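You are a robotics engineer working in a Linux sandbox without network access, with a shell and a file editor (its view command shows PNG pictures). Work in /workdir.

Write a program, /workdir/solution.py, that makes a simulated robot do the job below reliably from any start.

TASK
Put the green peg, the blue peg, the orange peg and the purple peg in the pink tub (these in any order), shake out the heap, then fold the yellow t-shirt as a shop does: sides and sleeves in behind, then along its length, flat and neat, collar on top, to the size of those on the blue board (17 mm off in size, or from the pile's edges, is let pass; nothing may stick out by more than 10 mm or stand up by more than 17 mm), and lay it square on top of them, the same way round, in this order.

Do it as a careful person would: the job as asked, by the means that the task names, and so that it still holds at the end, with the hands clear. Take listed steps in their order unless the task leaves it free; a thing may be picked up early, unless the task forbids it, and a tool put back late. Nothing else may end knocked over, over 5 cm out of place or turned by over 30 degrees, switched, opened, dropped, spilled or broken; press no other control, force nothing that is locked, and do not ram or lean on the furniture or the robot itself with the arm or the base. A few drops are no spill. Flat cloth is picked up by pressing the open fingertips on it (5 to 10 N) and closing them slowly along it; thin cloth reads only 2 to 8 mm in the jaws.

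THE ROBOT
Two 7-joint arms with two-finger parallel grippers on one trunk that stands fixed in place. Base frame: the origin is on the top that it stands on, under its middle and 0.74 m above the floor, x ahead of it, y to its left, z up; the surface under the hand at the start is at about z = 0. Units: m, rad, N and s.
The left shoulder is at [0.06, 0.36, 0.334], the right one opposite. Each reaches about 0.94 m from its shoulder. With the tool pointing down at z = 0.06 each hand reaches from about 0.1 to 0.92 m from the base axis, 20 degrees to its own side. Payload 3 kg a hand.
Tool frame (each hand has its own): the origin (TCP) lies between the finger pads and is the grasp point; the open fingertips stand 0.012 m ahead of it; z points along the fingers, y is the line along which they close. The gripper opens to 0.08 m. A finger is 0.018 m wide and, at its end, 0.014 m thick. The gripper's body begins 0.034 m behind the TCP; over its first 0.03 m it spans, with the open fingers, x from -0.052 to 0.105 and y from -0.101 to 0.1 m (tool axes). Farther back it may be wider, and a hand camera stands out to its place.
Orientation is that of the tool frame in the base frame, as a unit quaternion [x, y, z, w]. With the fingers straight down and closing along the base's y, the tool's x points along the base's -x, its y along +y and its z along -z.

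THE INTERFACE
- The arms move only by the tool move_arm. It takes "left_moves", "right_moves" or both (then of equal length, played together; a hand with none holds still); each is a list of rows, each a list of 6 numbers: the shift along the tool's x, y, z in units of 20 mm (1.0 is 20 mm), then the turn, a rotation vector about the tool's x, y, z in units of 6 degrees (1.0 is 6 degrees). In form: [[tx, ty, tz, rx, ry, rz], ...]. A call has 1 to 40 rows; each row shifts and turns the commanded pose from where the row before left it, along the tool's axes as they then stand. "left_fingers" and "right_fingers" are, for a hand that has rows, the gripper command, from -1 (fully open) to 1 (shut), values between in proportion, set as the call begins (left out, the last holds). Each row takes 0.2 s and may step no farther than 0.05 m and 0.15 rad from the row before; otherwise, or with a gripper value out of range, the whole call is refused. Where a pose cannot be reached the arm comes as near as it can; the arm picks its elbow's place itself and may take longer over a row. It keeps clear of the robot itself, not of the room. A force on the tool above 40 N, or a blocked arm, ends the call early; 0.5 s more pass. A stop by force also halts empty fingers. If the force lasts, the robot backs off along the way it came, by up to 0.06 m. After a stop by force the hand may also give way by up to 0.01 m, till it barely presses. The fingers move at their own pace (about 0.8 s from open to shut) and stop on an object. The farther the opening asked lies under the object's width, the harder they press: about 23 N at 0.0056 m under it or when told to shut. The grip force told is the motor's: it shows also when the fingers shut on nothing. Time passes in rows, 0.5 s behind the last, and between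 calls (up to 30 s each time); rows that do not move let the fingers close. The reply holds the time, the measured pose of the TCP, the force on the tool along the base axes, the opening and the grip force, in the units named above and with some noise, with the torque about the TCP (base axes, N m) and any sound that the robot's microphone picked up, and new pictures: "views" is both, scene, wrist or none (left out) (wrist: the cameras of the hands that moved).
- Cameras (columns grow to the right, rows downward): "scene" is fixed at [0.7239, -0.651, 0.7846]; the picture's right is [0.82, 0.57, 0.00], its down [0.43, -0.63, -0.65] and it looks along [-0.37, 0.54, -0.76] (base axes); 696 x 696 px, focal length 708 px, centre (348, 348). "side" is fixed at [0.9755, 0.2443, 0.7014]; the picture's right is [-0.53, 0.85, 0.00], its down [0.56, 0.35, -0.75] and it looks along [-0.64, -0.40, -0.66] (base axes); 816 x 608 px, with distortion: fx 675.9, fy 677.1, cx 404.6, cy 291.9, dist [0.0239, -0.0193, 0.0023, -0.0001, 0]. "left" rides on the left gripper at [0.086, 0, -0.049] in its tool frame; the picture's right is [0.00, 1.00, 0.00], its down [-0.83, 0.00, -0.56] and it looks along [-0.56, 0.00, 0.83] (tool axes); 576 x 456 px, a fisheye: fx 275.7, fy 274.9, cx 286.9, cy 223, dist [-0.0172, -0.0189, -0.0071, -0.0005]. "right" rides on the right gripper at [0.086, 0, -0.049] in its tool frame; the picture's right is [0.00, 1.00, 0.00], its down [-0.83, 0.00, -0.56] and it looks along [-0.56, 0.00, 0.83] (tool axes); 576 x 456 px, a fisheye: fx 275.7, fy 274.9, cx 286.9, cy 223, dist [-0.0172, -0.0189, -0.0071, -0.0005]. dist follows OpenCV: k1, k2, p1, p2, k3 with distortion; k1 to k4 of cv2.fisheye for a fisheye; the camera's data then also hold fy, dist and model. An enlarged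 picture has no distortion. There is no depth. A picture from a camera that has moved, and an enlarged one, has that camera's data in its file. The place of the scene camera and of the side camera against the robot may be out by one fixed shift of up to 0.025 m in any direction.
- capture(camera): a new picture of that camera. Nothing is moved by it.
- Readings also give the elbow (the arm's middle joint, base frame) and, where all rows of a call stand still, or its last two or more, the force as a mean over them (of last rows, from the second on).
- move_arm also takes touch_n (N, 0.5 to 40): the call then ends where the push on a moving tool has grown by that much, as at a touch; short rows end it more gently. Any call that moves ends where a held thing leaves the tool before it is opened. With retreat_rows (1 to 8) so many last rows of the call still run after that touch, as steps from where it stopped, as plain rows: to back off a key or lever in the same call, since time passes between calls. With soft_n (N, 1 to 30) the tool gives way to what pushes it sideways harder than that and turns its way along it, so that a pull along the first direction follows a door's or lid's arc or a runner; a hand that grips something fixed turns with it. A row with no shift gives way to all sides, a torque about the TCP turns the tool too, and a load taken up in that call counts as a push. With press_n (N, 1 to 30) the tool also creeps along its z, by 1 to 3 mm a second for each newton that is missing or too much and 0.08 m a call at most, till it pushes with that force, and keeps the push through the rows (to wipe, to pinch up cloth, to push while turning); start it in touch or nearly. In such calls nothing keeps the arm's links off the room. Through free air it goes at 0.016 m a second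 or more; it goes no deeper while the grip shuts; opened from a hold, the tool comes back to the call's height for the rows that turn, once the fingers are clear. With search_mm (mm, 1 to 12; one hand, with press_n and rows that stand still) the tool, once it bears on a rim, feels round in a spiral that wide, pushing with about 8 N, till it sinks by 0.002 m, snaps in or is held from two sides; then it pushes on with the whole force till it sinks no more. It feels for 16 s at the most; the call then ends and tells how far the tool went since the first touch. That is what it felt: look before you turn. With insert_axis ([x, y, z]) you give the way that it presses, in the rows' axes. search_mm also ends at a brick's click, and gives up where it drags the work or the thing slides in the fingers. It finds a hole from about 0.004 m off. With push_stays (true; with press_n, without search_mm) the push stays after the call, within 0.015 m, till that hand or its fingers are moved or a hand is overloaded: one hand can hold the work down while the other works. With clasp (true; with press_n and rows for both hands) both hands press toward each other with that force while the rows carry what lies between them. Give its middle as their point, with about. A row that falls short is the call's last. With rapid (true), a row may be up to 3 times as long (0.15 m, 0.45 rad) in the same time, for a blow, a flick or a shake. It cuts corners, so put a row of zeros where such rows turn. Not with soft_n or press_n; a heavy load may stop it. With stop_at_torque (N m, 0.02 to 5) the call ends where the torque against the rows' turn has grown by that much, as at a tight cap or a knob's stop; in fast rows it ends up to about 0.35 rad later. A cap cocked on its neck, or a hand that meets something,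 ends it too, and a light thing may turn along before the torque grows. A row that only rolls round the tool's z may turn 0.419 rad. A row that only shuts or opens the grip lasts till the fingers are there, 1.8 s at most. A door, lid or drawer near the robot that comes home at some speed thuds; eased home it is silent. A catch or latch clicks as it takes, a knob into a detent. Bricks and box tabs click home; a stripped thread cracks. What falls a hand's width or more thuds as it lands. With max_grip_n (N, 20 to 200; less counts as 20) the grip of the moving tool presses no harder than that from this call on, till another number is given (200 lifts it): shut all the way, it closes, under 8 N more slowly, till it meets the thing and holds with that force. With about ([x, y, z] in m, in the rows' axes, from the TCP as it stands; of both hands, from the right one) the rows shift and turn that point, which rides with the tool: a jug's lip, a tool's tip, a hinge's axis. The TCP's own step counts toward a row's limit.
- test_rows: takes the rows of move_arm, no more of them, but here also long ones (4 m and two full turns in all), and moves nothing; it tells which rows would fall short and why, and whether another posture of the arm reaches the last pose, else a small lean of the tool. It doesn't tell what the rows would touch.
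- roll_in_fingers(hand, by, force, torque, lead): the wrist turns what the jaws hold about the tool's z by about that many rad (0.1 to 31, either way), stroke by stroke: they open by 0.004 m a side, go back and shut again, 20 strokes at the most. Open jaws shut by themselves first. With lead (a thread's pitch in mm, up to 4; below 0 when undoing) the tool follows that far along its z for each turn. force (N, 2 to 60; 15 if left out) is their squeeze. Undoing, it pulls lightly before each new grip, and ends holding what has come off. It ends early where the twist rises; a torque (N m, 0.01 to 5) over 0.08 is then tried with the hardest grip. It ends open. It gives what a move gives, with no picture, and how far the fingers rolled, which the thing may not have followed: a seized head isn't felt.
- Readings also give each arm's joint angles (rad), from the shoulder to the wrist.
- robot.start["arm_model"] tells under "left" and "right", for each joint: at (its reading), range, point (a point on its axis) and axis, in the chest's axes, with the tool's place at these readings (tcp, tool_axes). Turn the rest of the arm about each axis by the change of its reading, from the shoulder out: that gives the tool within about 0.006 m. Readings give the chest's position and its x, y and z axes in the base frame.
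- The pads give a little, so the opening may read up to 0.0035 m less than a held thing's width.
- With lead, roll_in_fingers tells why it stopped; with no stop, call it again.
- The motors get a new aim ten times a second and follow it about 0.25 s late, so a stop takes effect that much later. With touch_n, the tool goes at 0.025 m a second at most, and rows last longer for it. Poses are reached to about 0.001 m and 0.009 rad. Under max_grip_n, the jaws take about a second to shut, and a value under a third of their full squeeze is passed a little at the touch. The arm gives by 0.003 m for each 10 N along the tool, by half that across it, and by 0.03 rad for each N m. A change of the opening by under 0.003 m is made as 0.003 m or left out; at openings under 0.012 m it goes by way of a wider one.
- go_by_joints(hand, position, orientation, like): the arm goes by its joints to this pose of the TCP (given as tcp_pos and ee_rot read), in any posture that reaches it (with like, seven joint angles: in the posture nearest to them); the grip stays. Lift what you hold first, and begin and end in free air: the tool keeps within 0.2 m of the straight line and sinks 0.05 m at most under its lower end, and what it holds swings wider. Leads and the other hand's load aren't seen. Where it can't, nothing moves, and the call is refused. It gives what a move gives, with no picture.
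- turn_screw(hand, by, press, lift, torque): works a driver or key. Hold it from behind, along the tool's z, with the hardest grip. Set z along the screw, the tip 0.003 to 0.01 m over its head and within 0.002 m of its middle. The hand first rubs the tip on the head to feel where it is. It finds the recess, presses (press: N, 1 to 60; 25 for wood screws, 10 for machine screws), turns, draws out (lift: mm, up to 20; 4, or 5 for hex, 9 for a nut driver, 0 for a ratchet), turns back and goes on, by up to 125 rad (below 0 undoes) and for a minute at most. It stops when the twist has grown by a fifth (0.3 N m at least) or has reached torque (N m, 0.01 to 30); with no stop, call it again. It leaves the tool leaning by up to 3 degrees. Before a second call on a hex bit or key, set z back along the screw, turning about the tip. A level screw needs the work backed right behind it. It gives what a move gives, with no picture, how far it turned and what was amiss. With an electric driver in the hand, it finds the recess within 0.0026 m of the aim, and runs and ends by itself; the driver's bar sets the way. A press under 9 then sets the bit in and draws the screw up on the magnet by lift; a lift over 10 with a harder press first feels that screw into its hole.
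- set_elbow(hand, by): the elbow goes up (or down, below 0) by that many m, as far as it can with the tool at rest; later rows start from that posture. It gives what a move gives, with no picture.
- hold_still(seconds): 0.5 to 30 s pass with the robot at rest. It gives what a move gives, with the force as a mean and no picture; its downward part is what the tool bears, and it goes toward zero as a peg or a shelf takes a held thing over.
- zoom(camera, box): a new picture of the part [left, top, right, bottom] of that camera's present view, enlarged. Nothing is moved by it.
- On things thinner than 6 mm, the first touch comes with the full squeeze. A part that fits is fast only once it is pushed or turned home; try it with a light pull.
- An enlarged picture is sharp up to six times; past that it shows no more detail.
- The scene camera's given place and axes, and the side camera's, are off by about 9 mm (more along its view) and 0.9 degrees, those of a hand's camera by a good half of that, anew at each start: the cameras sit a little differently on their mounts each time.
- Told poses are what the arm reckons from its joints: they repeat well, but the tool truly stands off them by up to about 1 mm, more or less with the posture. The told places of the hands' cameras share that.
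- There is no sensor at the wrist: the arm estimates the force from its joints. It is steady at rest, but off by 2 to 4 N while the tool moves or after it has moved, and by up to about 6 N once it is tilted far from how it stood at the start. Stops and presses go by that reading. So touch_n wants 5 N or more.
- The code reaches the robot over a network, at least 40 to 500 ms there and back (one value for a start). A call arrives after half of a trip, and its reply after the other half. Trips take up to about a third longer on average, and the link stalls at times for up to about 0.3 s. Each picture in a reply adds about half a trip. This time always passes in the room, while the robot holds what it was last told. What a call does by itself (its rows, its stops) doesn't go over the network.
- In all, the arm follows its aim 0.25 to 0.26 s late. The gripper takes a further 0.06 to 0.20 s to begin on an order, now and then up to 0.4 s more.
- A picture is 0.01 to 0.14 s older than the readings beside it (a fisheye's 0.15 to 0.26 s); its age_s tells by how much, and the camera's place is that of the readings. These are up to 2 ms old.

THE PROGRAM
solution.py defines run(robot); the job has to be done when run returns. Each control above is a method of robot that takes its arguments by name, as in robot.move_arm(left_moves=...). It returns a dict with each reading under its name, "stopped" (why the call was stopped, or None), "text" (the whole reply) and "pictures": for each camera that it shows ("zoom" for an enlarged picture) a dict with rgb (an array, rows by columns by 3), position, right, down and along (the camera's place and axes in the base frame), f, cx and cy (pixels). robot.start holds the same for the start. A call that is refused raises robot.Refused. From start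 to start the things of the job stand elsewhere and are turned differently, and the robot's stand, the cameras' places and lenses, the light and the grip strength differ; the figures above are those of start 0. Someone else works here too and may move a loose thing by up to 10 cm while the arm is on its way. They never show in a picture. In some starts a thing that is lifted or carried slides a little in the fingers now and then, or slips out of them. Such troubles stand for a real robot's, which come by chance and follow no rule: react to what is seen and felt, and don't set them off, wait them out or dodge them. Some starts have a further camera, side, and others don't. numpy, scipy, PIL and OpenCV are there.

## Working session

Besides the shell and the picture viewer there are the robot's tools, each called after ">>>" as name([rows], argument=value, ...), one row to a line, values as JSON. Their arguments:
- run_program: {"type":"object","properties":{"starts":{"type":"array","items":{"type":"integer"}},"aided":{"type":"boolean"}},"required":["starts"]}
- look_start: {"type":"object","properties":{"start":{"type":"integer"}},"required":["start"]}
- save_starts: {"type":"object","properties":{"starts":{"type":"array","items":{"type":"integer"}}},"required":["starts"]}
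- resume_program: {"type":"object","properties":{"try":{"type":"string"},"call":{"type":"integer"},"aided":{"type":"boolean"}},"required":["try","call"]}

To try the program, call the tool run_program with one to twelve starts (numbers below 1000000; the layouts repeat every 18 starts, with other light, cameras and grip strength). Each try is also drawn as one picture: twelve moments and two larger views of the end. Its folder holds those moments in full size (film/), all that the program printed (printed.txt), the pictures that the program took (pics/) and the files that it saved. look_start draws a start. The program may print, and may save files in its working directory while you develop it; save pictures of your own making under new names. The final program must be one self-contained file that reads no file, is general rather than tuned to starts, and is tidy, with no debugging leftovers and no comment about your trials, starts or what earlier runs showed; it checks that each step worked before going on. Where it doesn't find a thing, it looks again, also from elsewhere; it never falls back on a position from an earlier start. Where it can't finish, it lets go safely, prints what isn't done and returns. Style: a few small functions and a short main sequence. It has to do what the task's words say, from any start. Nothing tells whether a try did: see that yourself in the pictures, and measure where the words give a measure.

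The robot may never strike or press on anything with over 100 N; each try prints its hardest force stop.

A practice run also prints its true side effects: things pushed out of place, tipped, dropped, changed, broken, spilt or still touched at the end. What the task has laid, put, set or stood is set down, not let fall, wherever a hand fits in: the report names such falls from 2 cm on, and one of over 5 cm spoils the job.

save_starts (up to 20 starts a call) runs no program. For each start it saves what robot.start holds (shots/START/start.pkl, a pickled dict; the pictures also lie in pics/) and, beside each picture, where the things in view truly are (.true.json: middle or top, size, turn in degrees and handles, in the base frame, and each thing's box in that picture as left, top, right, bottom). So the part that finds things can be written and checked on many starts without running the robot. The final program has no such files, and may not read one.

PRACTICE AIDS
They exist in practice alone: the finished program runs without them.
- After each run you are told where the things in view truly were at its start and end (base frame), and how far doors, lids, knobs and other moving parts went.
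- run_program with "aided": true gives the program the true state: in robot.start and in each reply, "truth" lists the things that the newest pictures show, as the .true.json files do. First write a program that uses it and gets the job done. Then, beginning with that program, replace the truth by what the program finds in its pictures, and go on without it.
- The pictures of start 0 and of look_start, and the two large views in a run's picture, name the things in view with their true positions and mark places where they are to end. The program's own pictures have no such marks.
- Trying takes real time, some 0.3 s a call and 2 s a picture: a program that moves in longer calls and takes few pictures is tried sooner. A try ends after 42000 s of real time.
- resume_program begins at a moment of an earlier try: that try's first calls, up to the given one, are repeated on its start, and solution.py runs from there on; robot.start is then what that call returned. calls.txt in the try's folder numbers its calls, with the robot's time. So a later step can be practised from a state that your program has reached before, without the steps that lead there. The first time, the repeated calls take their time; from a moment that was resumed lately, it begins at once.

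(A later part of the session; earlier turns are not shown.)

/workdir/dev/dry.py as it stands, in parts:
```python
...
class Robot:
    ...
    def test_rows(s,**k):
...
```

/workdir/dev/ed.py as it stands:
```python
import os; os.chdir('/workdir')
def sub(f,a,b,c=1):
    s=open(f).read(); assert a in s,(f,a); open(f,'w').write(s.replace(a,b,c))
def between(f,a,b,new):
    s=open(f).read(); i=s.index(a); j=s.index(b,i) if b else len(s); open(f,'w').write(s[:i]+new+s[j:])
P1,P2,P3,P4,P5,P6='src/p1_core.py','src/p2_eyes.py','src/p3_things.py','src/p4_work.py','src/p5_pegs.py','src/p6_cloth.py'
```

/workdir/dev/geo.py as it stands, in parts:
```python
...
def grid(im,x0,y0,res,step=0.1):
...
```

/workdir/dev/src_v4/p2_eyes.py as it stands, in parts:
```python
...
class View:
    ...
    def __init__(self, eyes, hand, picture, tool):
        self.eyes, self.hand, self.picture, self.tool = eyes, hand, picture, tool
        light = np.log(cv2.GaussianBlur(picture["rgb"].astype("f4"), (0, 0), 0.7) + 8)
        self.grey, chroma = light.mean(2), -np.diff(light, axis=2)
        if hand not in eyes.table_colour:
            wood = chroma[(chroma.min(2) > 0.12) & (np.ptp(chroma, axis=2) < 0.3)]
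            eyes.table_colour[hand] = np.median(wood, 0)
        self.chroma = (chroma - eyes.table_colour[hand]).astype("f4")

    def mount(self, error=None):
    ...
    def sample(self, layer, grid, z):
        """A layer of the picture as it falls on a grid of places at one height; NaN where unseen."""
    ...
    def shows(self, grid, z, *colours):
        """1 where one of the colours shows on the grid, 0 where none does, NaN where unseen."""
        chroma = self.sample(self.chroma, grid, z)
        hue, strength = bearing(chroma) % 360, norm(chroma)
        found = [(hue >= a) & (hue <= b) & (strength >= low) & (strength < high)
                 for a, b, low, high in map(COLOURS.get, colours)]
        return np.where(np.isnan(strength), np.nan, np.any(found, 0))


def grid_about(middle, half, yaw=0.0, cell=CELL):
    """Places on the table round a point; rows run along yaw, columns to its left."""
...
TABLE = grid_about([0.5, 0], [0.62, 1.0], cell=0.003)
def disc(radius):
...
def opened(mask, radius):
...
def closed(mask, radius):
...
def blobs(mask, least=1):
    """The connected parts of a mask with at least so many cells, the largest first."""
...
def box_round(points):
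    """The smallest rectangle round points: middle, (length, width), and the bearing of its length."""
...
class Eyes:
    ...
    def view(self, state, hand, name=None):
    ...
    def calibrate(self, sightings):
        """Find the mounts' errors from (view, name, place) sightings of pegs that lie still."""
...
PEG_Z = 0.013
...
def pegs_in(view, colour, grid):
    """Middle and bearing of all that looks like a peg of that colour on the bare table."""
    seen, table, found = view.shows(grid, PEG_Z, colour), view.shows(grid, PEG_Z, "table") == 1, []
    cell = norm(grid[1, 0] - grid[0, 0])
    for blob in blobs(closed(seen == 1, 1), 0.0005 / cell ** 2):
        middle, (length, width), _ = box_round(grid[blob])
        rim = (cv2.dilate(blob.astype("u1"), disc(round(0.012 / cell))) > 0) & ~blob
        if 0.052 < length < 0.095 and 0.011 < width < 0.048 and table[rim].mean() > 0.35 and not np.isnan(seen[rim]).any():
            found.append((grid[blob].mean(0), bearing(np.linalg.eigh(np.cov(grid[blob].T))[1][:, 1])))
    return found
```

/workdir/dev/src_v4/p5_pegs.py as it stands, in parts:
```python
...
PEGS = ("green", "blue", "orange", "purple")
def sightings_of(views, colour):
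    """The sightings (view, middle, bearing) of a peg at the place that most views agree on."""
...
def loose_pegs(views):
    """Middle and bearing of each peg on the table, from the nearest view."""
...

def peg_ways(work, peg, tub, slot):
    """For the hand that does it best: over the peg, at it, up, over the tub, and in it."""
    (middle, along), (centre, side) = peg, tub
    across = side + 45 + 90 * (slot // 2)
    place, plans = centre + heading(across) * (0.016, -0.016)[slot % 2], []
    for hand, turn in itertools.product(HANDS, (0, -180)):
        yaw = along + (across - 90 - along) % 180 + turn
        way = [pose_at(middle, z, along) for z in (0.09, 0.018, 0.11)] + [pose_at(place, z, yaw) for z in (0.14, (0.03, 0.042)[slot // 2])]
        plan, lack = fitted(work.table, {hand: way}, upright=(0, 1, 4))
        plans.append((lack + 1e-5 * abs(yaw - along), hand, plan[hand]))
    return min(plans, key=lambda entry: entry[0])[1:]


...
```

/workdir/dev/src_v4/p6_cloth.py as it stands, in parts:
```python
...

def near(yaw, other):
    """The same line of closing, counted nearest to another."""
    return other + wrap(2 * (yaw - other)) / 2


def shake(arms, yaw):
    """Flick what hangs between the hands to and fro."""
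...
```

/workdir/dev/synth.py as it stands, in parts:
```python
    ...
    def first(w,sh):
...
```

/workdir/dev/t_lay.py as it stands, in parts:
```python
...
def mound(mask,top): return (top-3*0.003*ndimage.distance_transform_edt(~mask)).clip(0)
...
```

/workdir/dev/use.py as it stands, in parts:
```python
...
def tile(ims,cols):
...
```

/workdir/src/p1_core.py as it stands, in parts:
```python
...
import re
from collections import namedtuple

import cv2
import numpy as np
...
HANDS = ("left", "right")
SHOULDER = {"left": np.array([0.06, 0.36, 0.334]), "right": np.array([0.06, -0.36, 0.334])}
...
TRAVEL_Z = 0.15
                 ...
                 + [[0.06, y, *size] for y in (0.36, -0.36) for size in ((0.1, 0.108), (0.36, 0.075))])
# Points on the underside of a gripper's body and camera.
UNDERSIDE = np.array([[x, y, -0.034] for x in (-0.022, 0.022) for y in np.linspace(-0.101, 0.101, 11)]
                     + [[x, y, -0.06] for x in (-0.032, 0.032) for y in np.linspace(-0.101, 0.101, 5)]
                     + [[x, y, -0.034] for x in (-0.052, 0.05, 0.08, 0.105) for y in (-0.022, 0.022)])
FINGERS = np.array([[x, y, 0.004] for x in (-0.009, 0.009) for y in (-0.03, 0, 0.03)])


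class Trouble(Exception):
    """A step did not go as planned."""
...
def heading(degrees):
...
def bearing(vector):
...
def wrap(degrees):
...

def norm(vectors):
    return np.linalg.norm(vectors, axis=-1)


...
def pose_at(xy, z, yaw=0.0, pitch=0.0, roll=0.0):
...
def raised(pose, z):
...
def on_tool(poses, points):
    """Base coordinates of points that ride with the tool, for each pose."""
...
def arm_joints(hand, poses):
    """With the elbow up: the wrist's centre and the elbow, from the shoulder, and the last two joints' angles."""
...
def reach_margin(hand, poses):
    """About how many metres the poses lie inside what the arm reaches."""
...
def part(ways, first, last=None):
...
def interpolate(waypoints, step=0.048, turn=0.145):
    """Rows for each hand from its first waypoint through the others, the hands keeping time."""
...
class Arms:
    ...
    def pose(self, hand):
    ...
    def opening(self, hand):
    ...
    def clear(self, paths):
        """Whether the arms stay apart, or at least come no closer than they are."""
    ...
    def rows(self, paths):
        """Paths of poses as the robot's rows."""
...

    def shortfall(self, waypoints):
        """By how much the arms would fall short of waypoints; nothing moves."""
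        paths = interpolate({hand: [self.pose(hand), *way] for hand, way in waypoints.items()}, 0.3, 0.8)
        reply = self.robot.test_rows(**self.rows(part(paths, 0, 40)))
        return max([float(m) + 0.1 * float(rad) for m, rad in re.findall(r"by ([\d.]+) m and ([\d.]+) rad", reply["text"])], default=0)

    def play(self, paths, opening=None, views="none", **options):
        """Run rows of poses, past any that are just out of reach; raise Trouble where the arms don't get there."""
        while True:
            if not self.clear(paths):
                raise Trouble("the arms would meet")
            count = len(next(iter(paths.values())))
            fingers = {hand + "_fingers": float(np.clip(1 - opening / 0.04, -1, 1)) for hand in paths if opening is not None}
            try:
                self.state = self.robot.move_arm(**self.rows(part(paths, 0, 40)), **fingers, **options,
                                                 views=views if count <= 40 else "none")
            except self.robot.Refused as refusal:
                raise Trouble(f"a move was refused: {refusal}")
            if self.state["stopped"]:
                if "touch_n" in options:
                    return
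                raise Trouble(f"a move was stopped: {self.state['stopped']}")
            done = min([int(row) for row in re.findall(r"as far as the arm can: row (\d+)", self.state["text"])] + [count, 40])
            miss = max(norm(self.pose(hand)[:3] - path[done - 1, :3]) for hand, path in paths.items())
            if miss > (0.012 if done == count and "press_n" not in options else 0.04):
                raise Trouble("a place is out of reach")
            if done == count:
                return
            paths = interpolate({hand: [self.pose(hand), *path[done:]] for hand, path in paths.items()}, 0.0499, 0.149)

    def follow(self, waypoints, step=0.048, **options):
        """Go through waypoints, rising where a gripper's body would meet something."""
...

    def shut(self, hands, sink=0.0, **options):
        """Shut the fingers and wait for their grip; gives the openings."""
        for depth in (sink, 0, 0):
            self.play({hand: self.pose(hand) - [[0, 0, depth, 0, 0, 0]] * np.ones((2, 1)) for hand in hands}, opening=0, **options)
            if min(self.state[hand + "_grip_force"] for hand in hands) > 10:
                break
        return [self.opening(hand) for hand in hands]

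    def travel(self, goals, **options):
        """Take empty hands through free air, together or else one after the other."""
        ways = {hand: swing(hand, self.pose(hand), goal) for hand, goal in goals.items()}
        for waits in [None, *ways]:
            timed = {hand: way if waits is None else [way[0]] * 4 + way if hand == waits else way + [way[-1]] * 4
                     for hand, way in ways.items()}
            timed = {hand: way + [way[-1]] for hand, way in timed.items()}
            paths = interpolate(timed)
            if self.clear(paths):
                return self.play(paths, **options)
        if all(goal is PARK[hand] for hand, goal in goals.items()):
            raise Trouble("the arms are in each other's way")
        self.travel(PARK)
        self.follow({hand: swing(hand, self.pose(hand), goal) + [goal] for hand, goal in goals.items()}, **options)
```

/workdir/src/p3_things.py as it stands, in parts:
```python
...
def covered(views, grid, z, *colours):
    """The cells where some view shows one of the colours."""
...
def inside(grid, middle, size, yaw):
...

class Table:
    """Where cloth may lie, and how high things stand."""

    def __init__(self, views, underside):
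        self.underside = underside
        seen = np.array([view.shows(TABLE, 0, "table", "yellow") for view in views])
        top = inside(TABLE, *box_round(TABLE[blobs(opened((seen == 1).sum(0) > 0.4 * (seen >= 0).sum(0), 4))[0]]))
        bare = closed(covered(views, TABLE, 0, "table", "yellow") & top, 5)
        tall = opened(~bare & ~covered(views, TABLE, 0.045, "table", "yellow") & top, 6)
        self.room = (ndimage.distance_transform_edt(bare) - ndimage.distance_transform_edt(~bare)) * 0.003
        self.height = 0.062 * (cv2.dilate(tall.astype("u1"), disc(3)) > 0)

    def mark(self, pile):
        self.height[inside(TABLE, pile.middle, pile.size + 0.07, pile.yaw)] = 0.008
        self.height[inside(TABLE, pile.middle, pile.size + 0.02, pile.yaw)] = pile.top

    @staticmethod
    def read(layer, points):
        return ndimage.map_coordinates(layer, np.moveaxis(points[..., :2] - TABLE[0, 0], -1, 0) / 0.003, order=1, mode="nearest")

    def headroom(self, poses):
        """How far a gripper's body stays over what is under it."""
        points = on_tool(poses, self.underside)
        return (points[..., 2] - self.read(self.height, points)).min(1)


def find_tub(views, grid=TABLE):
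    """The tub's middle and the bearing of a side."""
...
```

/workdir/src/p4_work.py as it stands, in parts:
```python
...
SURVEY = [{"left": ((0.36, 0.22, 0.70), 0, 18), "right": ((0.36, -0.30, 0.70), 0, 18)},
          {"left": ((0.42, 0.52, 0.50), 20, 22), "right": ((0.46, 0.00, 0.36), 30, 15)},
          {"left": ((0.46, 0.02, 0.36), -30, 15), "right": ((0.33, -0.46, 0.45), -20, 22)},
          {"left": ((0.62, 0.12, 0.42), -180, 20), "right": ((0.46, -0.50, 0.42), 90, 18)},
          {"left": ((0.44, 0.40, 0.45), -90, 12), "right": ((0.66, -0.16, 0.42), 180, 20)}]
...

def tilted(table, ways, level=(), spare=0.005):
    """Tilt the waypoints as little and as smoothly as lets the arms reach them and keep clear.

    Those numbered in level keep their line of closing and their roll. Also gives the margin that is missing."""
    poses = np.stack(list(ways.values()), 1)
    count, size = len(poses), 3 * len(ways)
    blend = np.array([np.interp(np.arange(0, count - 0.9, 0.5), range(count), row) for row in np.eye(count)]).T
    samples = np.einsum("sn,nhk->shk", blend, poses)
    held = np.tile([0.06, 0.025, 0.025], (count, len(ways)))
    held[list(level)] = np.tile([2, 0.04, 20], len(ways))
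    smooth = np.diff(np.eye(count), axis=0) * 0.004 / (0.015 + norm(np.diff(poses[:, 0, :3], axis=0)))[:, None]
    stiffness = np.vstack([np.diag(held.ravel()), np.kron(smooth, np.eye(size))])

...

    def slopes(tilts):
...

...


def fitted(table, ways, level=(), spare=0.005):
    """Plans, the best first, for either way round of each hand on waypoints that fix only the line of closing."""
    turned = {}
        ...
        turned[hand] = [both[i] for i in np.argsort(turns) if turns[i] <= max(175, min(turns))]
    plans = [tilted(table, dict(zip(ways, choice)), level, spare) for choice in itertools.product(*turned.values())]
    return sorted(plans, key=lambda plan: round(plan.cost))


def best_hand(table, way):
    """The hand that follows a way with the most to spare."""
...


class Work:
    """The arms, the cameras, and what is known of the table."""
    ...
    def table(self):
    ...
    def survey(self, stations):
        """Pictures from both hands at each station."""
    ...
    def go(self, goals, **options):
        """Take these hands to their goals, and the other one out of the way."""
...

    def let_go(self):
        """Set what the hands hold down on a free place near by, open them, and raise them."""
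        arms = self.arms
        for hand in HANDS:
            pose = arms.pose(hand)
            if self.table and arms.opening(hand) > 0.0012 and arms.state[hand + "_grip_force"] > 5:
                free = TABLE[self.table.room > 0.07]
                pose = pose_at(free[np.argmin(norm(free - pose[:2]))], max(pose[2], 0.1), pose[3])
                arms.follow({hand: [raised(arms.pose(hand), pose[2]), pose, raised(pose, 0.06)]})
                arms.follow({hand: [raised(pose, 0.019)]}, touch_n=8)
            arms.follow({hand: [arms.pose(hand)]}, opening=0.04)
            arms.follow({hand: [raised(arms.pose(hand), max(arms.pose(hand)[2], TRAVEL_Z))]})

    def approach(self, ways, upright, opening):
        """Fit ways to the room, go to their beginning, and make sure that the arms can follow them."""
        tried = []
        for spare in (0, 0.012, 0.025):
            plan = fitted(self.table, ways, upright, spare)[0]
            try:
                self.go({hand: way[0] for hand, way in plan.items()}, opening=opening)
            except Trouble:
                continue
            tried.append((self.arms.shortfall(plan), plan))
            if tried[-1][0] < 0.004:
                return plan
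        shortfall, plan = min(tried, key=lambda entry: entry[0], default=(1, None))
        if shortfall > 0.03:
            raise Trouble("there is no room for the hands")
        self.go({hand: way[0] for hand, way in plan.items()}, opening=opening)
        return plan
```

```bash
cd /workdir; python3 dev/sheet.py dev/v/a.jpg 4 300 runs/012_start144/pics/01[5-7]_right.png runs/012_start153/pics/01[68]_right.png runs/012_start150/pics/0[45]*_left.png; grep -h "peg" runs/012_start149/log.txt | sed -E 's/el\[[^]]*\]//g' | cut -c1-200 | head -12; cat runs/012_start149/printed.txt runs/012_start150/printed.txt | cut -c1-150
```

```text
1 move_arm put_pegs_away/survey/travel/play t=3.3 real=15  | l13 [0.4261, 0.2201, 0.6263] [0, 18, 0] F[1.6, 0.1, 0.0] g0.0799 0.1  | r13 [0.4267, -0.2998, 0.6265] [0, 18, 0] F[0.9, 1.4, 1.2] g0.0799 0
2 move_arm put_pegs_away/survey/travel/play t=7.2 real=30  | l14 [0.4776, 0.5414, 0.4221] [20, 22, 0] F[1.7, 0.0, 0.2] g0.0799 0.1  | r14 [0.5211, 0.0355, 0.2905] [30, 15, 0] F[1.0, 1.1, 0.5] g0.0799 
3 move_arm put_pegs_away/survey/travel/play t=11.6 real=44  | l17 [0.5222, -0.0148, 0.2898] [-30, 15, 0] F[2.2, -0.3, 1.9] g0.0799 0.0  | r17 [0.3875, -0.4809, 0.373] [-20, 22, 0] F[2.2, -0.1, 1.6] g0
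4 move_arm put_pegs_away/survey/travel/play t=17.2 real=68  | l23 [0.5568, 0.1193, 0.3451] [180, 20, 0] F[-0.1, -0.2, -1.1] g0.0799 0.0  | r23 [0.4601, -0.4334, 0.3469] [90, 18, 0] F[0.9, 0.9, 0.9] g0
5 move_arm put_pegs_away/survey/travel/play t=21.2 real=86  | l15 [0.4394, 0.3254, 0.3848] [-90, 12, 0] F[1.3, -0.6, 0.3] g0.0799 0.1  | r15 [0.5957, -0.1595, 0.344] [-180, 20, 0] F[0.7, 1.1, -1.5] g0
6 move_arm take_peg/go/travel/play t=49.6 real=226  | l30 [0.2992, 0.6597, 0.3193] [0, 0, 0] F[0.7, -1.1, 0.2] g0.04 0.1  | r30 [0.6642, 0.0517, 0.0904] [-8, 0, 0] F[0.2, 1.2, 1.0] g0.04 0.0 
7 move_arm put_peg/take_peg/follow/play t=51.4 real=233  | r3 [0.6612, 0.0507, 0.0398] [-7, 0, 0] F[0.4, -0.8, 2.3] g0.04 0.0 
8 move_arm put_peg/take_peg/follow/play t=52.8 real=238  | r1 [0.662, 0.0515, 0.028] [-7, 0, 0] F[1.3, -0.5, 1.7] g0.04 0.1 
9 move_arm put_pegs_away/let_go/follow/play t=53.7 real=242  | l1 [0.2991, 0.6598, 0.3194] [0, 0, 0] F[0.6, -1.0, 0.0] g0.04 0.0 
10 move_arm put_pegs_away/let_go/follow/play t=54.7 real=245  | l1 [0.2991, 0.6598, 0.3193] [0, 0, 0] F[0.6, -1.0, 0.1] g0.04 0.1 
11 move_arm put_pegs_away/let_go/follow/play t=55.6 real=250  | r1 [0.6623, 0.0513, 0.0285] [-7, 0, 0] F[0.9, -0.5, 1.9] g0.04 0.1 
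12 move_arm put_pegs_away/let_go/follow/play t=57.0 real=255  | r3 [0.6617, 0.0508, 0.1497] [-7, 0, 0] F[-0.8, 1.2, 1.0] g0.04 0.0 
Looking again: something is in the way of the green peg.
Looking again: something is in the way of the green peg.
Looking again: something is in the way of the green peg.
Looking again: something is in the way of the green peg.
Looking again: something is in the way of the green peg.
STOP 98 Trouble('a place is out of reach') ['do_shirt', 'lay_flat', 'pinch', 'follow', 'play']
calls 98 real 2986
Looking again: the orange peg has gone from its place.
Looking again: the orange peg has gone from its place.
Looking again: the orange peg has gone from its place.
Looking again: the orange peg has gone from its place.
Looking again: the orange peg has gone from its place.
STOP 114 Trouble('there is no room for the hands') ['do_shirt', 'lay_flat', 'pinch', 'plan_logged', 'approach']
calls 114 real 3586
```

View /workdir/dev/v/a.jpg

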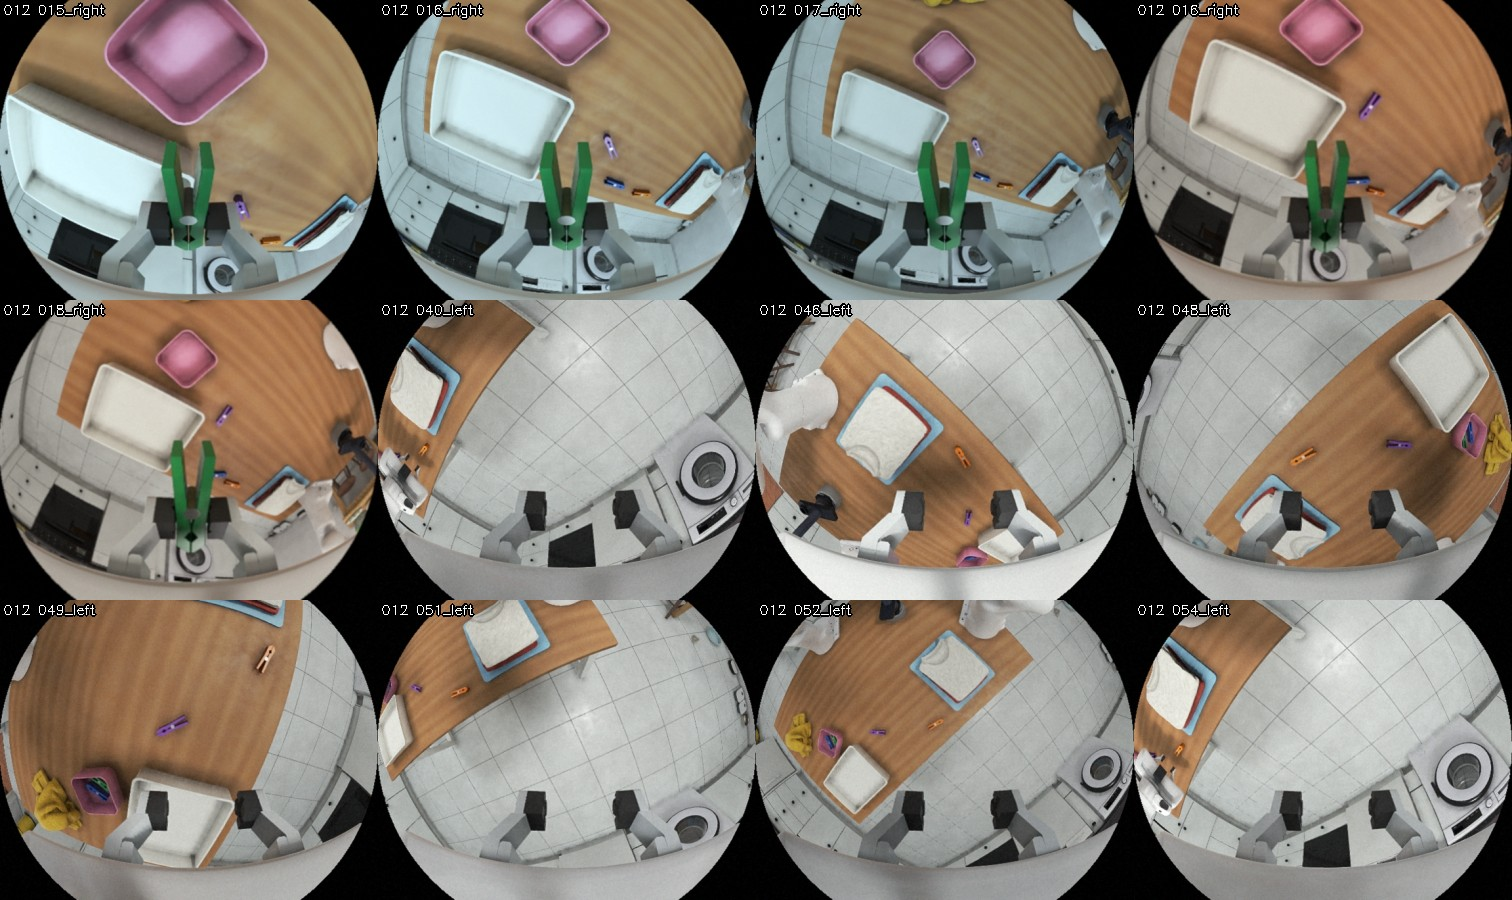

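```bash
cd /workdir; grep -h "take_peg/go" runs/012_start150/log.txt | sed -E 's/el\[[^]]*\]//g; s/F\[[^]]*\]//g' | cut -c1-200 | head -8; ls runs/012_start150/pics | grep png | tr '\n' ' '; cat runs/012_start150/pics/001_right.json
```

```text
6 move_arm take_peg/go/travel/play t=51.7 real=269  | l34 [0.299, 0.6601, 0.3206] [0, 0, 0]  g0.04 0.0  | r34 [0.6139, 0.0023, 0.0905] [-47, 0, 0]  g0.04 0.0 
18 move_arm take_peg/go/travel/play t=78.1 real=426  | l13 [0.3002, 0.66, 0.3198] [0, 0, 0]  g0.04 0.0  | r13 [0.5594, 0.0769, 0.0898] [-40, 0, 0]  g0.0396 0.1 
30 move_arm take_peg/go/travel/play t=105.0 real=607  | l18 [0.3, 0.6601, 0.3198] [0, 0, 0]  g0.04 0.2  | r18 [0.4786, 0.1791, 0.0882] [122, 0, 0]  g0.0396 0.0 
40 move_arm take_peg/go/travel/play t=149.9 real=861  | l22 [0.2992, 0.6583, 0.3187] [0, 0, 0]  g0.04 0.0  | r22 [0.4817, 0.1795, 0.0896] [122, 0, 0]  g0.0396 0.0 
50 move_arm take_peg/go/travel/play t=193.6 real=1064  | l22 [0.3003, 0.6612, 0.3212] [0, 0, 0]  g0.04 0.1  | r22 [0.4797, 0.1767, 0.0886] [121, 0, 0]  g0.0396 0.1 
60 move_arm take_peg/go/travel/play t=239.3 real=1305  | l22 [0.2989, 0.6601, 0.3193] [0, 0, 0]  g0.04 0.1  | r22 [0.482, 0.1799, 0.0893] [121, 0, 0]  g0.0396 0.0 
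70 move_arm take_peg/go/travel/play t=284.4 real=1574  | l22 [0.2995, 0.6595, 0.3187] [0, 0, 0]  g0.04 0.1  | r22 [0.4805, 0.1779, 0.0889] [122, 0, 0]  g0.0396 0.0 
000_left.png 000_right.png 000_scene.png 000_side.png 001_left.png 001_right.png 002_left.png 002_right.png 004_left.png 004_right.png 005_left.png 005_right.png 007_left.png 007_right.png 008_left.png 008_right.png 015_right.png 016_right.png 018_right.png 024_left.png 024_right.png 031_right.png 032_right.png 034_right.png 040_left.png 040_right.png 046_left.png 046_right.png 048_left.png 048_right.png 049_left.png 049_right.png 051_left.png 051_right.png 052_left.png 052_right.png 054_left.png 054_right.png 060_left.png 060_right.png 062_left.png 062_right.png 063_left.png 063_right.png 065_left.png 065_right.png 066_left.png 066_right.png 067_left.png 067_right.png 073_left.png 073_right.png 074_left.png 074_right.png 076_left.png 076_right.png 077_left.png 077_right.png 078_left.png 078_right.png 080_left.png 080_right.png 086_left.png 086_right.png 087_left.png 087_right.png 089_left.png 089_right.png 090_left.png 090_right.png 091_left.png 091_right.png 093_left.png 093_right.png 099_left.png 099_right.png 100_left.png 100_right.png 101_left.png 101_right.png 103_left.png 103_right.png 104_left.png 104_right.png 105_left.png 105_right.png 107_zoom.png 111_right.png 111_scene.png 112_right.png 112_scene.png 113_right.png 113_scene.png 117_left.png 117_right.png 118_zoom.png 123_left.png 123_right.png 123_scene.png 124_left.png 124_right.png 124_scene.png 128_left.png 128_right.png 128_scene.png 129_left.png 129_right.png 129_scene.png 130_left.png 130_right.png 130_scene.png 134_left.png 134_right.png 135_zoom.png {"position": [0.358, -0.3006, 0.7003], "right": [0.003, 1.0, 0.0003], "down": [0.9605, -0.003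, 0.2782], "along": [0.2782, -0.0005, -0.9605], "f": 275.7, "cx": 286.9, "cy": 223.0, "fy": 274.9, "dist": [-0.0172, -0.0189, -0.0071, -0.0005], "model": "fisheye", "age_s": 0.222}
```

```bash
cd /workdir; python3 dev/sheet.py dev/v/a.jpg 4 300 runs/012_start150/pics/0{01,04,07,08,15,16,31,40}_right.png; python3 - <<'E'
import cv2,numpy as np
im=cv2.imread('/workdir/runs/012_start150/pics/040_right.png')[...,::-1]
print(im[100:260:12,270:310:6].reshape(-1,7,3).tolist())
E
```

```text
[[[127, 92, 60], [127, 92, 60], [124, 92, 61], [126, 95, 64], [128, 95, 65], [129, 95, 64], [130, 97, 66]], [[123, 89, 57], [126, 92, 61], [125, 92, 61], [127, 93, 63], [126, 92, 63], [128, 94, 65], [132, 100, 67]], [[125, 91, 60], [126, 91, 59], [127, 92, 60], [126, 92, 61], [128, 94, 62], [127, 92, 63], [134, 99, 66]], [[120, 87, 57], [121, 88, 57], [119, 86, 56], [123, 90, 59], [122, 87, 57], [129, 93, 60], [132, 96, 63]], [[94, 65, 42], [96, 66, 43], [100, 67, 41], [117, 70, 36], [117, 84, 54], [128, 91, 60], [136, 99, 66]], [[58, 38, 21], [61, 41, 26], [140, 76, 33], [195, 98, 31], [120, 83, 51], [128, 93, 63], [148, 109, 75]], [[55, 36, 20], [54, 37, 23], [183, 95, 40], [227, 117, 40], [120, 86, 57], [146, 107, 73], [170, 122, 85]], [[68, 37, 16], [48, 32, 20], [244, 136, 64], [248, 137, 62], [125, 93, 65], [170, 125, 88], [189, 136, 96]], [[93, 53, 33], [60, 26, 4], [255, 166, 80], [252, 160, 80], [122, 91, 64], [182, 131, 92], [194, 140, 99]], [[183, 155, 136], [185, 162, 146], [254, 204, 100], [244, 166, 85], [120, 90, 64], [184, 134, 95], [196, 143, 103]], [[255, 255, 238], [255, 255, 242], [252, 213, 110], [199, 137, 70], [120, 89, 63], [182, 133, 93], [198, 144, 103]], [[255, 212, 106], [255, 197, 100], [255, 209, 97], [209, 145, 79], [136, 100, 70], [197, 143, 102], [212, 156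, 112]], [[129, 52, 0], [89, 30, 0], [255, 204, 95], [246, 174, 100], [206, 149, 107], [218, 159, 115], [224, 166, 118]], [[255, 205, 92], [255, 195, 92], [255, 202, 87], [248, 174, 103], [219, 159, 112], [224, 165, 117], [227, 169, 118]]]
```

View /workdir/dev/v/a.jpg

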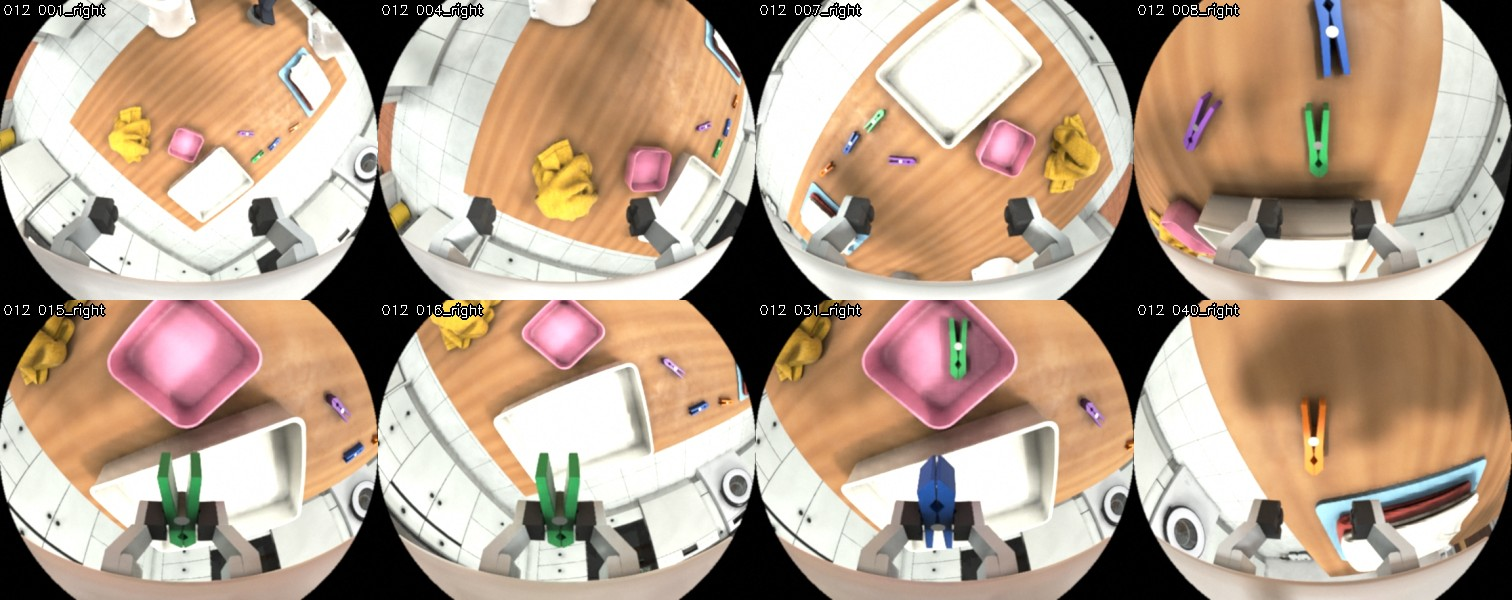

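```bash
cd /workdir
PYTHONPATH=dev python3 - <<'E'
from ed import *
between(P1,'    def shortfall(self, waypoints):','    def play(','''    def holds(self, hand):
        return self.opening(hand) > 0.0006 and self.state[hand + "_grip_force"] > 3

    def shortfall(self, waypoints):
        """About how far the arms would fall short of waypoints; nothing moves."""
        for step in (0.07, 0.12, 0.3):
            paths = interpolate({hand: [self.pose(hand), *way] for hand, way in waypoints.items()}, step, 3 * step)
            if all(len(path) <= 40 for path in paths.values()):
                break
        text = self.robot.test_rows(**self.rows(part(paths, 0, 40)))["text"]
        return sum(0.004 * rows.count(",") + float(metres) + 0.1 * float(radians) for rows, metres, radians
                   in re.findall(r"short: row ([\\d, ]+).*?by ([\\d.]+) m and ([\\d.]+) rad", text))

    def raise_elbows(self, hands):
        for hand in hands:
            sag = SHOULDER[hand][2] + arm_joints(hand, self.pose(hand)[None])[1][0, 2] - self.state[hand + "_elbow"][2]
            if sag > 0.035:
                self.state = self.robot.set_elbow(hand=hand, by=float(sag + 0.02))

''')
sub(P1,'''                if "touch_n" in options:
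                    return
''','''                if "touch_n" in options or opening == 0:
                    return
''')
between(P1,'    def shut(self, hands','    def travel(','''    def shut(self, hands, **options):
        """Shut the fingers and wait for their grip."""
        for _ in range(4):
            self.play({hand: np.tile(self.pose(hand), (3, 1)) for hand in hands}, opening=0, **options)
            if all(self.state[hand + "_grip_force"] > 6 for hand in hands):
                return

''')
# eyes
sub(P2,'''        self.chroma = (chroma - eyes.table_colour[hand]).astype("f4")
''','''        self.chroma, self.sampled = (chroma - eyes.table_colour[hand]).astype("f4"), None
''')
sub(P2,'''        chroma = self.sample(self.chroma, grid, z)
        hue, strength = bearing(chroma) % 360, norm(chroma)
''','''        key = grid.shape, *grid[0, :2].ravel(), z, *self.eyes.error[self.hand]
        if not self.sampled or self.sampled[0] != key:
            chroma = self.sample(self.chroma, grid, z)
            self.sampled = key, bearing(chroma) % 360, norm(chroma)
        _, hue, strength = self.sampled
''')
sub(P2,'''    seen, table, found = view.shows(grid, PEG_Z, colour), view.shows(grid, PEG_Z, "table") == 1, []
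    cell = norm(grid[1, 0] - grid[0, 0])
    for blob in blobs(closed(seen == 1, 1), 0.0005 / cell ** 2):
''','''    seen, table, found = view.shows(grid, PEG_Z, colour), view.shows(grid, PEG_Z, "table") == 1, []
    glare = view.shows(grid, PEG_Z, "yellow" if colour == "orange" else colour)
    cell = norm(grid[1, 0] - grid[0, 0])
    for blob in blobs(closed(seen + glare > 0, 1), 0.0005 / cell ** 2):
''')
sub(P2,'''        if 0.052 < length < 0.095 and 0.011 < width < 0.048 and table[rim].mean() > 0.35 and not np.isnan(seen[rim]).any():
''','''        shaped = 0.052 < length < 0.095 and 0.011 < width < 0.048
        if shaped and seen[blob].mean() > 0.15 and table[rim].mean() > 0.35 and not np.isnan(seen[rim]).any():
''')
# table
between(P3,'class Table:','    @staticmethod','''def mound(mask, top):
    """Heights over the table's cells: a top on the mask, and a steep slope round it."""
    return (top - 0.009 * ndimage.distance_transform_edt(~mask)).clip(0) * mask.any()


class Table:
    """Where cloth may lie, and how high things stand."""

    def __init__(self, views):
        seen = np.array([view.shows(TABLE, 0, "table", "yellow") for view in views])
        top = inside(TABLE, *box_round(TABLE[blobs(opened((seen == 1).sum(0) > 0.4 * (seen >= 0).sum(0), 4))[0]]))
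        bare = closed(covered(views, TABLE, 0, "table", "yellow") & top, 5)
        self.tall = opened(~bare & ~covered(views, TABLE, 0.045, "table", "yellow") & top, 6)
        self.room = (ndimage.distance_transform_edt(bare) - ndimage.distance_transform_edt(~bare)) * 0.003
        self.height = mound(cv2.dilate(self.tall.astype("u1"), disc(2)) > 0, 0.062)

    def mark(self, pile):
        others = (cv2.dilate(self.tall.astype("u1"), disc(2)) > 0) & ~inside(TABLE, pile.middle, pile.size + 0.08, pile.yaw)
        self.height = np.max([mound(others, 0.062), mound(inside(TABLE, pile.middle, pile.size + 0.01, pile.yaw), pile.top),
                              mound(inside(TABLE, pile.middle, pile.size + 0.04, pile.yaw), 0.008)], 0)

''')
sub(P3,'''        """How far a gripper's body stays over what is under it."""
        points = on_tool(poses, self.underside)''','''        """How far a gripper stays over what is under it."""
        points = on_tool(poses, UNDERSIDE)''')
sub(P1,'''# Points on the underside of a gripper's body and camera.''','''# Points on the underside of a gripper's body, camera and fingers.''')
sub(P1,''' for y in (-0.022, 0.022)])
FINGERS = np.array([[x, y, 0.004] for x in (-0.009, 0.009) for y in (-0.03, 0, 0.03)])
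''',''' for y in (-0.022, 0.022)]
                     + [[x, y, 0.003] for x in (-0.009, 0.009) for y in (-0.028, 0, 0.028)])
''')
# work
sub(P4,'''def tilted(table, ways, level=(), spare=0.005):
    """Tilt the waypoints as little and as smoothly as lets the arms reach them and keep clear.

    Those numbered in level keep their line of closing and their roll. Also gives the margin that is missing."""''','''def tilted(table, ways, grasps, spare):
    """Tilt the waypoints as little and as smoothly as lets the arms reach them and keep clear.

    Grasps tells, by waypoint, how firmly its roll is held; these also keep their line of closing."""''')
sub(P4,'''    held[list(level)] = np.tile([2, 0.04, 20], len(ways))
''','''    for index, firmness in grasps.items():
        held[index] = np.tile([2, 0.04, firmness], len(ways))
''')
sub(P4,'def fitted(table, ways, level=(), spare=0.005):','def fitted(table, ways, grasps, spare=0.005):')
sub(P4,'dict(zip(ways, choice)), level, spare)','dict(zip(ways, choice)), grasps, spare)')
between(P4,'def best_hand','class Work:','''def either_hand(table, way, grasps):
    """Plans for one hand or the other, the one with the most to spare first."""
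    return sorted((plan for hand in HANDS for plan in fitted(table, {hand: way}, grasps)), key=lambda plan: (
        round(plan.cost), -min(reach_margin(hand, poses).min() for hand, poses in plan.ways.items())))


''')
between(P4,'    def let_go(self):',None,'''    def let_go(self):
        """Set what the hands hold down on a free place near by, open them, and raise them."""
        arms = self.arms
        held = {hand: arms.pose(hand) for hand in HANDS if arms.holds(hand)}
        with suppress(Trouble):
            if held and self.table and min(pose[2] for pose in held.values()) > 0.035:
                middle, free = np.mean(list(held.values()), 0), TABLE[self.table.room > 0.7 * self.table.room.max()]
                shift, z = free[np.argmin(norm(free - middle[:2]))] - middle[:2], max(middle[2], TRAVEL_Z)
                over = {hand: pose_at(pose[:2] + shift, z, *pose[3:]) for hand, pose in held.items()}
                arms.follow({hand: [raised(held[hand], z), pose, raised(pose, 0.05)] for hand, pose in over.items()})
                arms.follow({hand: [raised(pose, 0.021)] for hand, pose in over.items()}, touch_n=8)
        for hand in held:
            with suppress(Trouble):
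                arms.follow({hand: [arms.pose(hand)] * 3}, opening=0.035)
        for hand in HANDS:
            with suppress(Trouble):
                if arms.pose(hand)[2] < TRAVEL_Z - 0.01:
                    arms.follow({hand: [raised(arms.pose(hand), TRAVEL_Z)]})

    def ready(self, plan, opening):
        """Go to a plan's beginning; gives how far the arms would fall short from there."""
        try:
            self.go({hand: way[0] for hand, way in plan.ways.items()}, opening=opening)
        except Trouble:
            return 1
        self.arms.raise_elbows(plan.ways)
        return self.arms.shortfall(plan.ways)

    def approach(self, plans, opening):
        """Go to the beginning of the first plan that has room and is in reach, else of the nearest miss; gives its ways."""
        tight, tried = [], []
        for plan in plans:
            if plan.lack > 0.002:
                tight.append(plan)
            elif len(tried) < 4:
                tried.append((self.ready(plan, opening), plan))
                if tried[-1][0] < 0.004:
                    return plan.ways
        for plan in sorted((plan for plan in tight if plan.lack < 0.025), key=lambda plan: plan.lack)[:3]:
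            tried.append((self.ready(plan, opening), plan))
            if tried[-1][0] < 0.004:
                return plan.ways
        shortfall, plan = min(tried, key=lambda entry: entry[0], default=(1, None))
        if shortfall > 0.03 or plan is not tried[-1][1] and self.ready(plan, opening) > 0.03:
            raise Trouble("there is no room for the hands")
        return plan.ways
''')
sub(P1,'from collections import namedtuple\n','from collections import namedtuple\nfrom contextlib import suppress\n')
between(P5,'def peg_ways(',None,'''def peg_way(work, peg, tub, slot):
    """The hand that does it best, and its way: over the peg, at it, up, high over the tub, and in it."""
    (middle, along), (centre, side) = peg, tub
    across = side + 45 + 90 * (slot // 2)
    place, plans = centre + heading(across) * (0.016, -0.016)[slot % 2], []
    for yaw in sorted(along + (across - 90 - along) % 180 - np.array([0, 180]), key=lambda yaw: abs(yaw - along)):
        way = [pose_at(middle, z, along) for z in (0.09, 0.018, 0.11)]
        way += [pose_at(place, z, yaw) for z in (0.26, 0.1, (0.03, 0.042)[slot // 2])]
        plans += either_hand(work.table, way, {0: 0.1, 1: 0.1, 5: 0.2})
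        if plans[0].cost < 0.5:
            break
    (hand, way), = min(plans, key=lambda plan: round(plan.cost)).ways.items()
    way[1, 2] += 0.025 * abs(np.sin(np.radians(way[1, 5])))
    return hand, way


def close_look(view, colour, peg):
    """Where a peg lies in a view from close by; glare may leave only its shape to go by."""
    found = pegs_in(view, colour, grid_about(peg[0], 0.17))
    if not found and not np.nanmean(view.shows(grid_about(peg[0], [0.028, 0.006], peg[1]), PEG_Z, "table")) < 0.5:
        raise Trouble(f"the {colour} peg has gone from its place")
    return found[0] if found else peg


def take_peg(work, colour, peg, tub, slot):
    """Look at a peg from close by and pick it up; gives the hand and its way."""
    arms = work.arms
    for _ in range(3):
        hand, way = peg_way(work, peg, tub, slot)
        work.go({hand: way[0]}, opening=0.04, views="wrist")
        seen = close_look(work.eyes.view(arms.state, hand), colour, peg)
        shift, turn, peg = seen[0] - peg[0], near(seen[1], peg[1]) - peg[1], seen
        if norm(shift) < 0.012 and abs(turn) < 15:
            break
    else:
        raise Trouble(f"the {colour} peg doesn't lie still")
    way[:3] += [*shift, 0, turn, 0, 0]
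    arms.follow({hand: [way[0], raised(way[1], 0.04)]})
    arms.follow({hand: [way[1]]}, touch_n=10)
    if arms.pose(hand)[2] > way[1, 2] + 0.006:
        raise Trouble(f"something is in the way of the {colour} peg")
    arms.shut([hand])
    if not 0.012 < arms.opening(hand) < 0.024:
        raise Trouble(f"the {colour} peg isn't in the fingers")
    return hand, way


def tub_under(work, hand, way, tub):
    """Follow a way to over the tub and look at it, from higher up if it isn't there."""
    for lead in (way, [raised(way[-1], 0.45)]):
        work.arms.follow({hand: [*lead, lead[-1]]}, views="wrist")
        seen = find_tub([work.eyes.view(work.arms.state, hand)], grid_about(tub[0], 0.25))
        if seen:
            return seen[0], tub[1] + wrap(4 * (seen[1] - tub[1])) / 4
    raise Trouble("the tub has gone from its place")


def put_peg(work, colour, peg, tub, slot):
    """Move one peg into the tub; gives where the tub was seen."""
    arms = work.arms
    hand, way = take_peg(work, colour, peg, tub, slot)
    seen = tub_under(work, hand, way[2:4], tub)
    over, place = way[4:] + [*(seen[0] - tub[0]), 0, seen[1] - tub[1], 0, 0]
    work.table.move(tub, seen)
    arms.follow({hand: [over, raised(place, 0.078)]})
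    if arms.opening(hand) < 0.012:
        raise Trouble(f"the {colour} peg has slipped out")
    arms.play(interpolate({hand: [arms.pose(hand), place]}), touch_n=8)
    if arms.pose(hand)[2] > 0.06:
        raise Trouble("the tub has gone from its place")
    arms.play(interpolate({hand: [arms.pose(hand)] * 5 + [over]}), opening=arms.opening(hand) + 0.008)
    return seen


def put_pegs_away(work):
    """Put the pegs in the tub; gives the last views of the table, and the pegs that are not in."""
    views = work.survey(SURVEY)
    work.eyes.calibrate([(view, colour, middle) for colour in PEGS for view, middle, _ in sightings_of(views, colour)])
    placed, loose, order = set(), loose_pegs(views), list(PEGS)
    for _ in range(7):
        work.arms.table, tub = Table(views), find_tub(views)
        for colour in [colour for colour in order if colour in loose and tub]:
            try:
                tub = put_peg(work, colour, loose[colour], tub, len(placed))
                placed.add(colour)
            except Trouble as trouble:
                print(f"Looking again: {trouble}.")
                order.sort(key=colour.__eq__)
                work.let_go()
                break
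        views = work.survey(SURVEY[2::-1] if len(placed) == len(PEGS) else SURVEY[::-1])
        loose = loose_pegs(views)
        placed -= set(loose)
        if not loose and tub:
            break
    return views, [colour for colour in PEGS if colour not in placed]
''')
sub(P1,'''def norm(vectors):''','''def near(yaw, other):
    """The same line as yaw, counted nearest to another bearing."""
    return other + wrap(2 * (yaw - other)) / 2


def norm(vectors):''')
E
grep -n "move\b" src/p3_things.py
```

```text
(no output)
```

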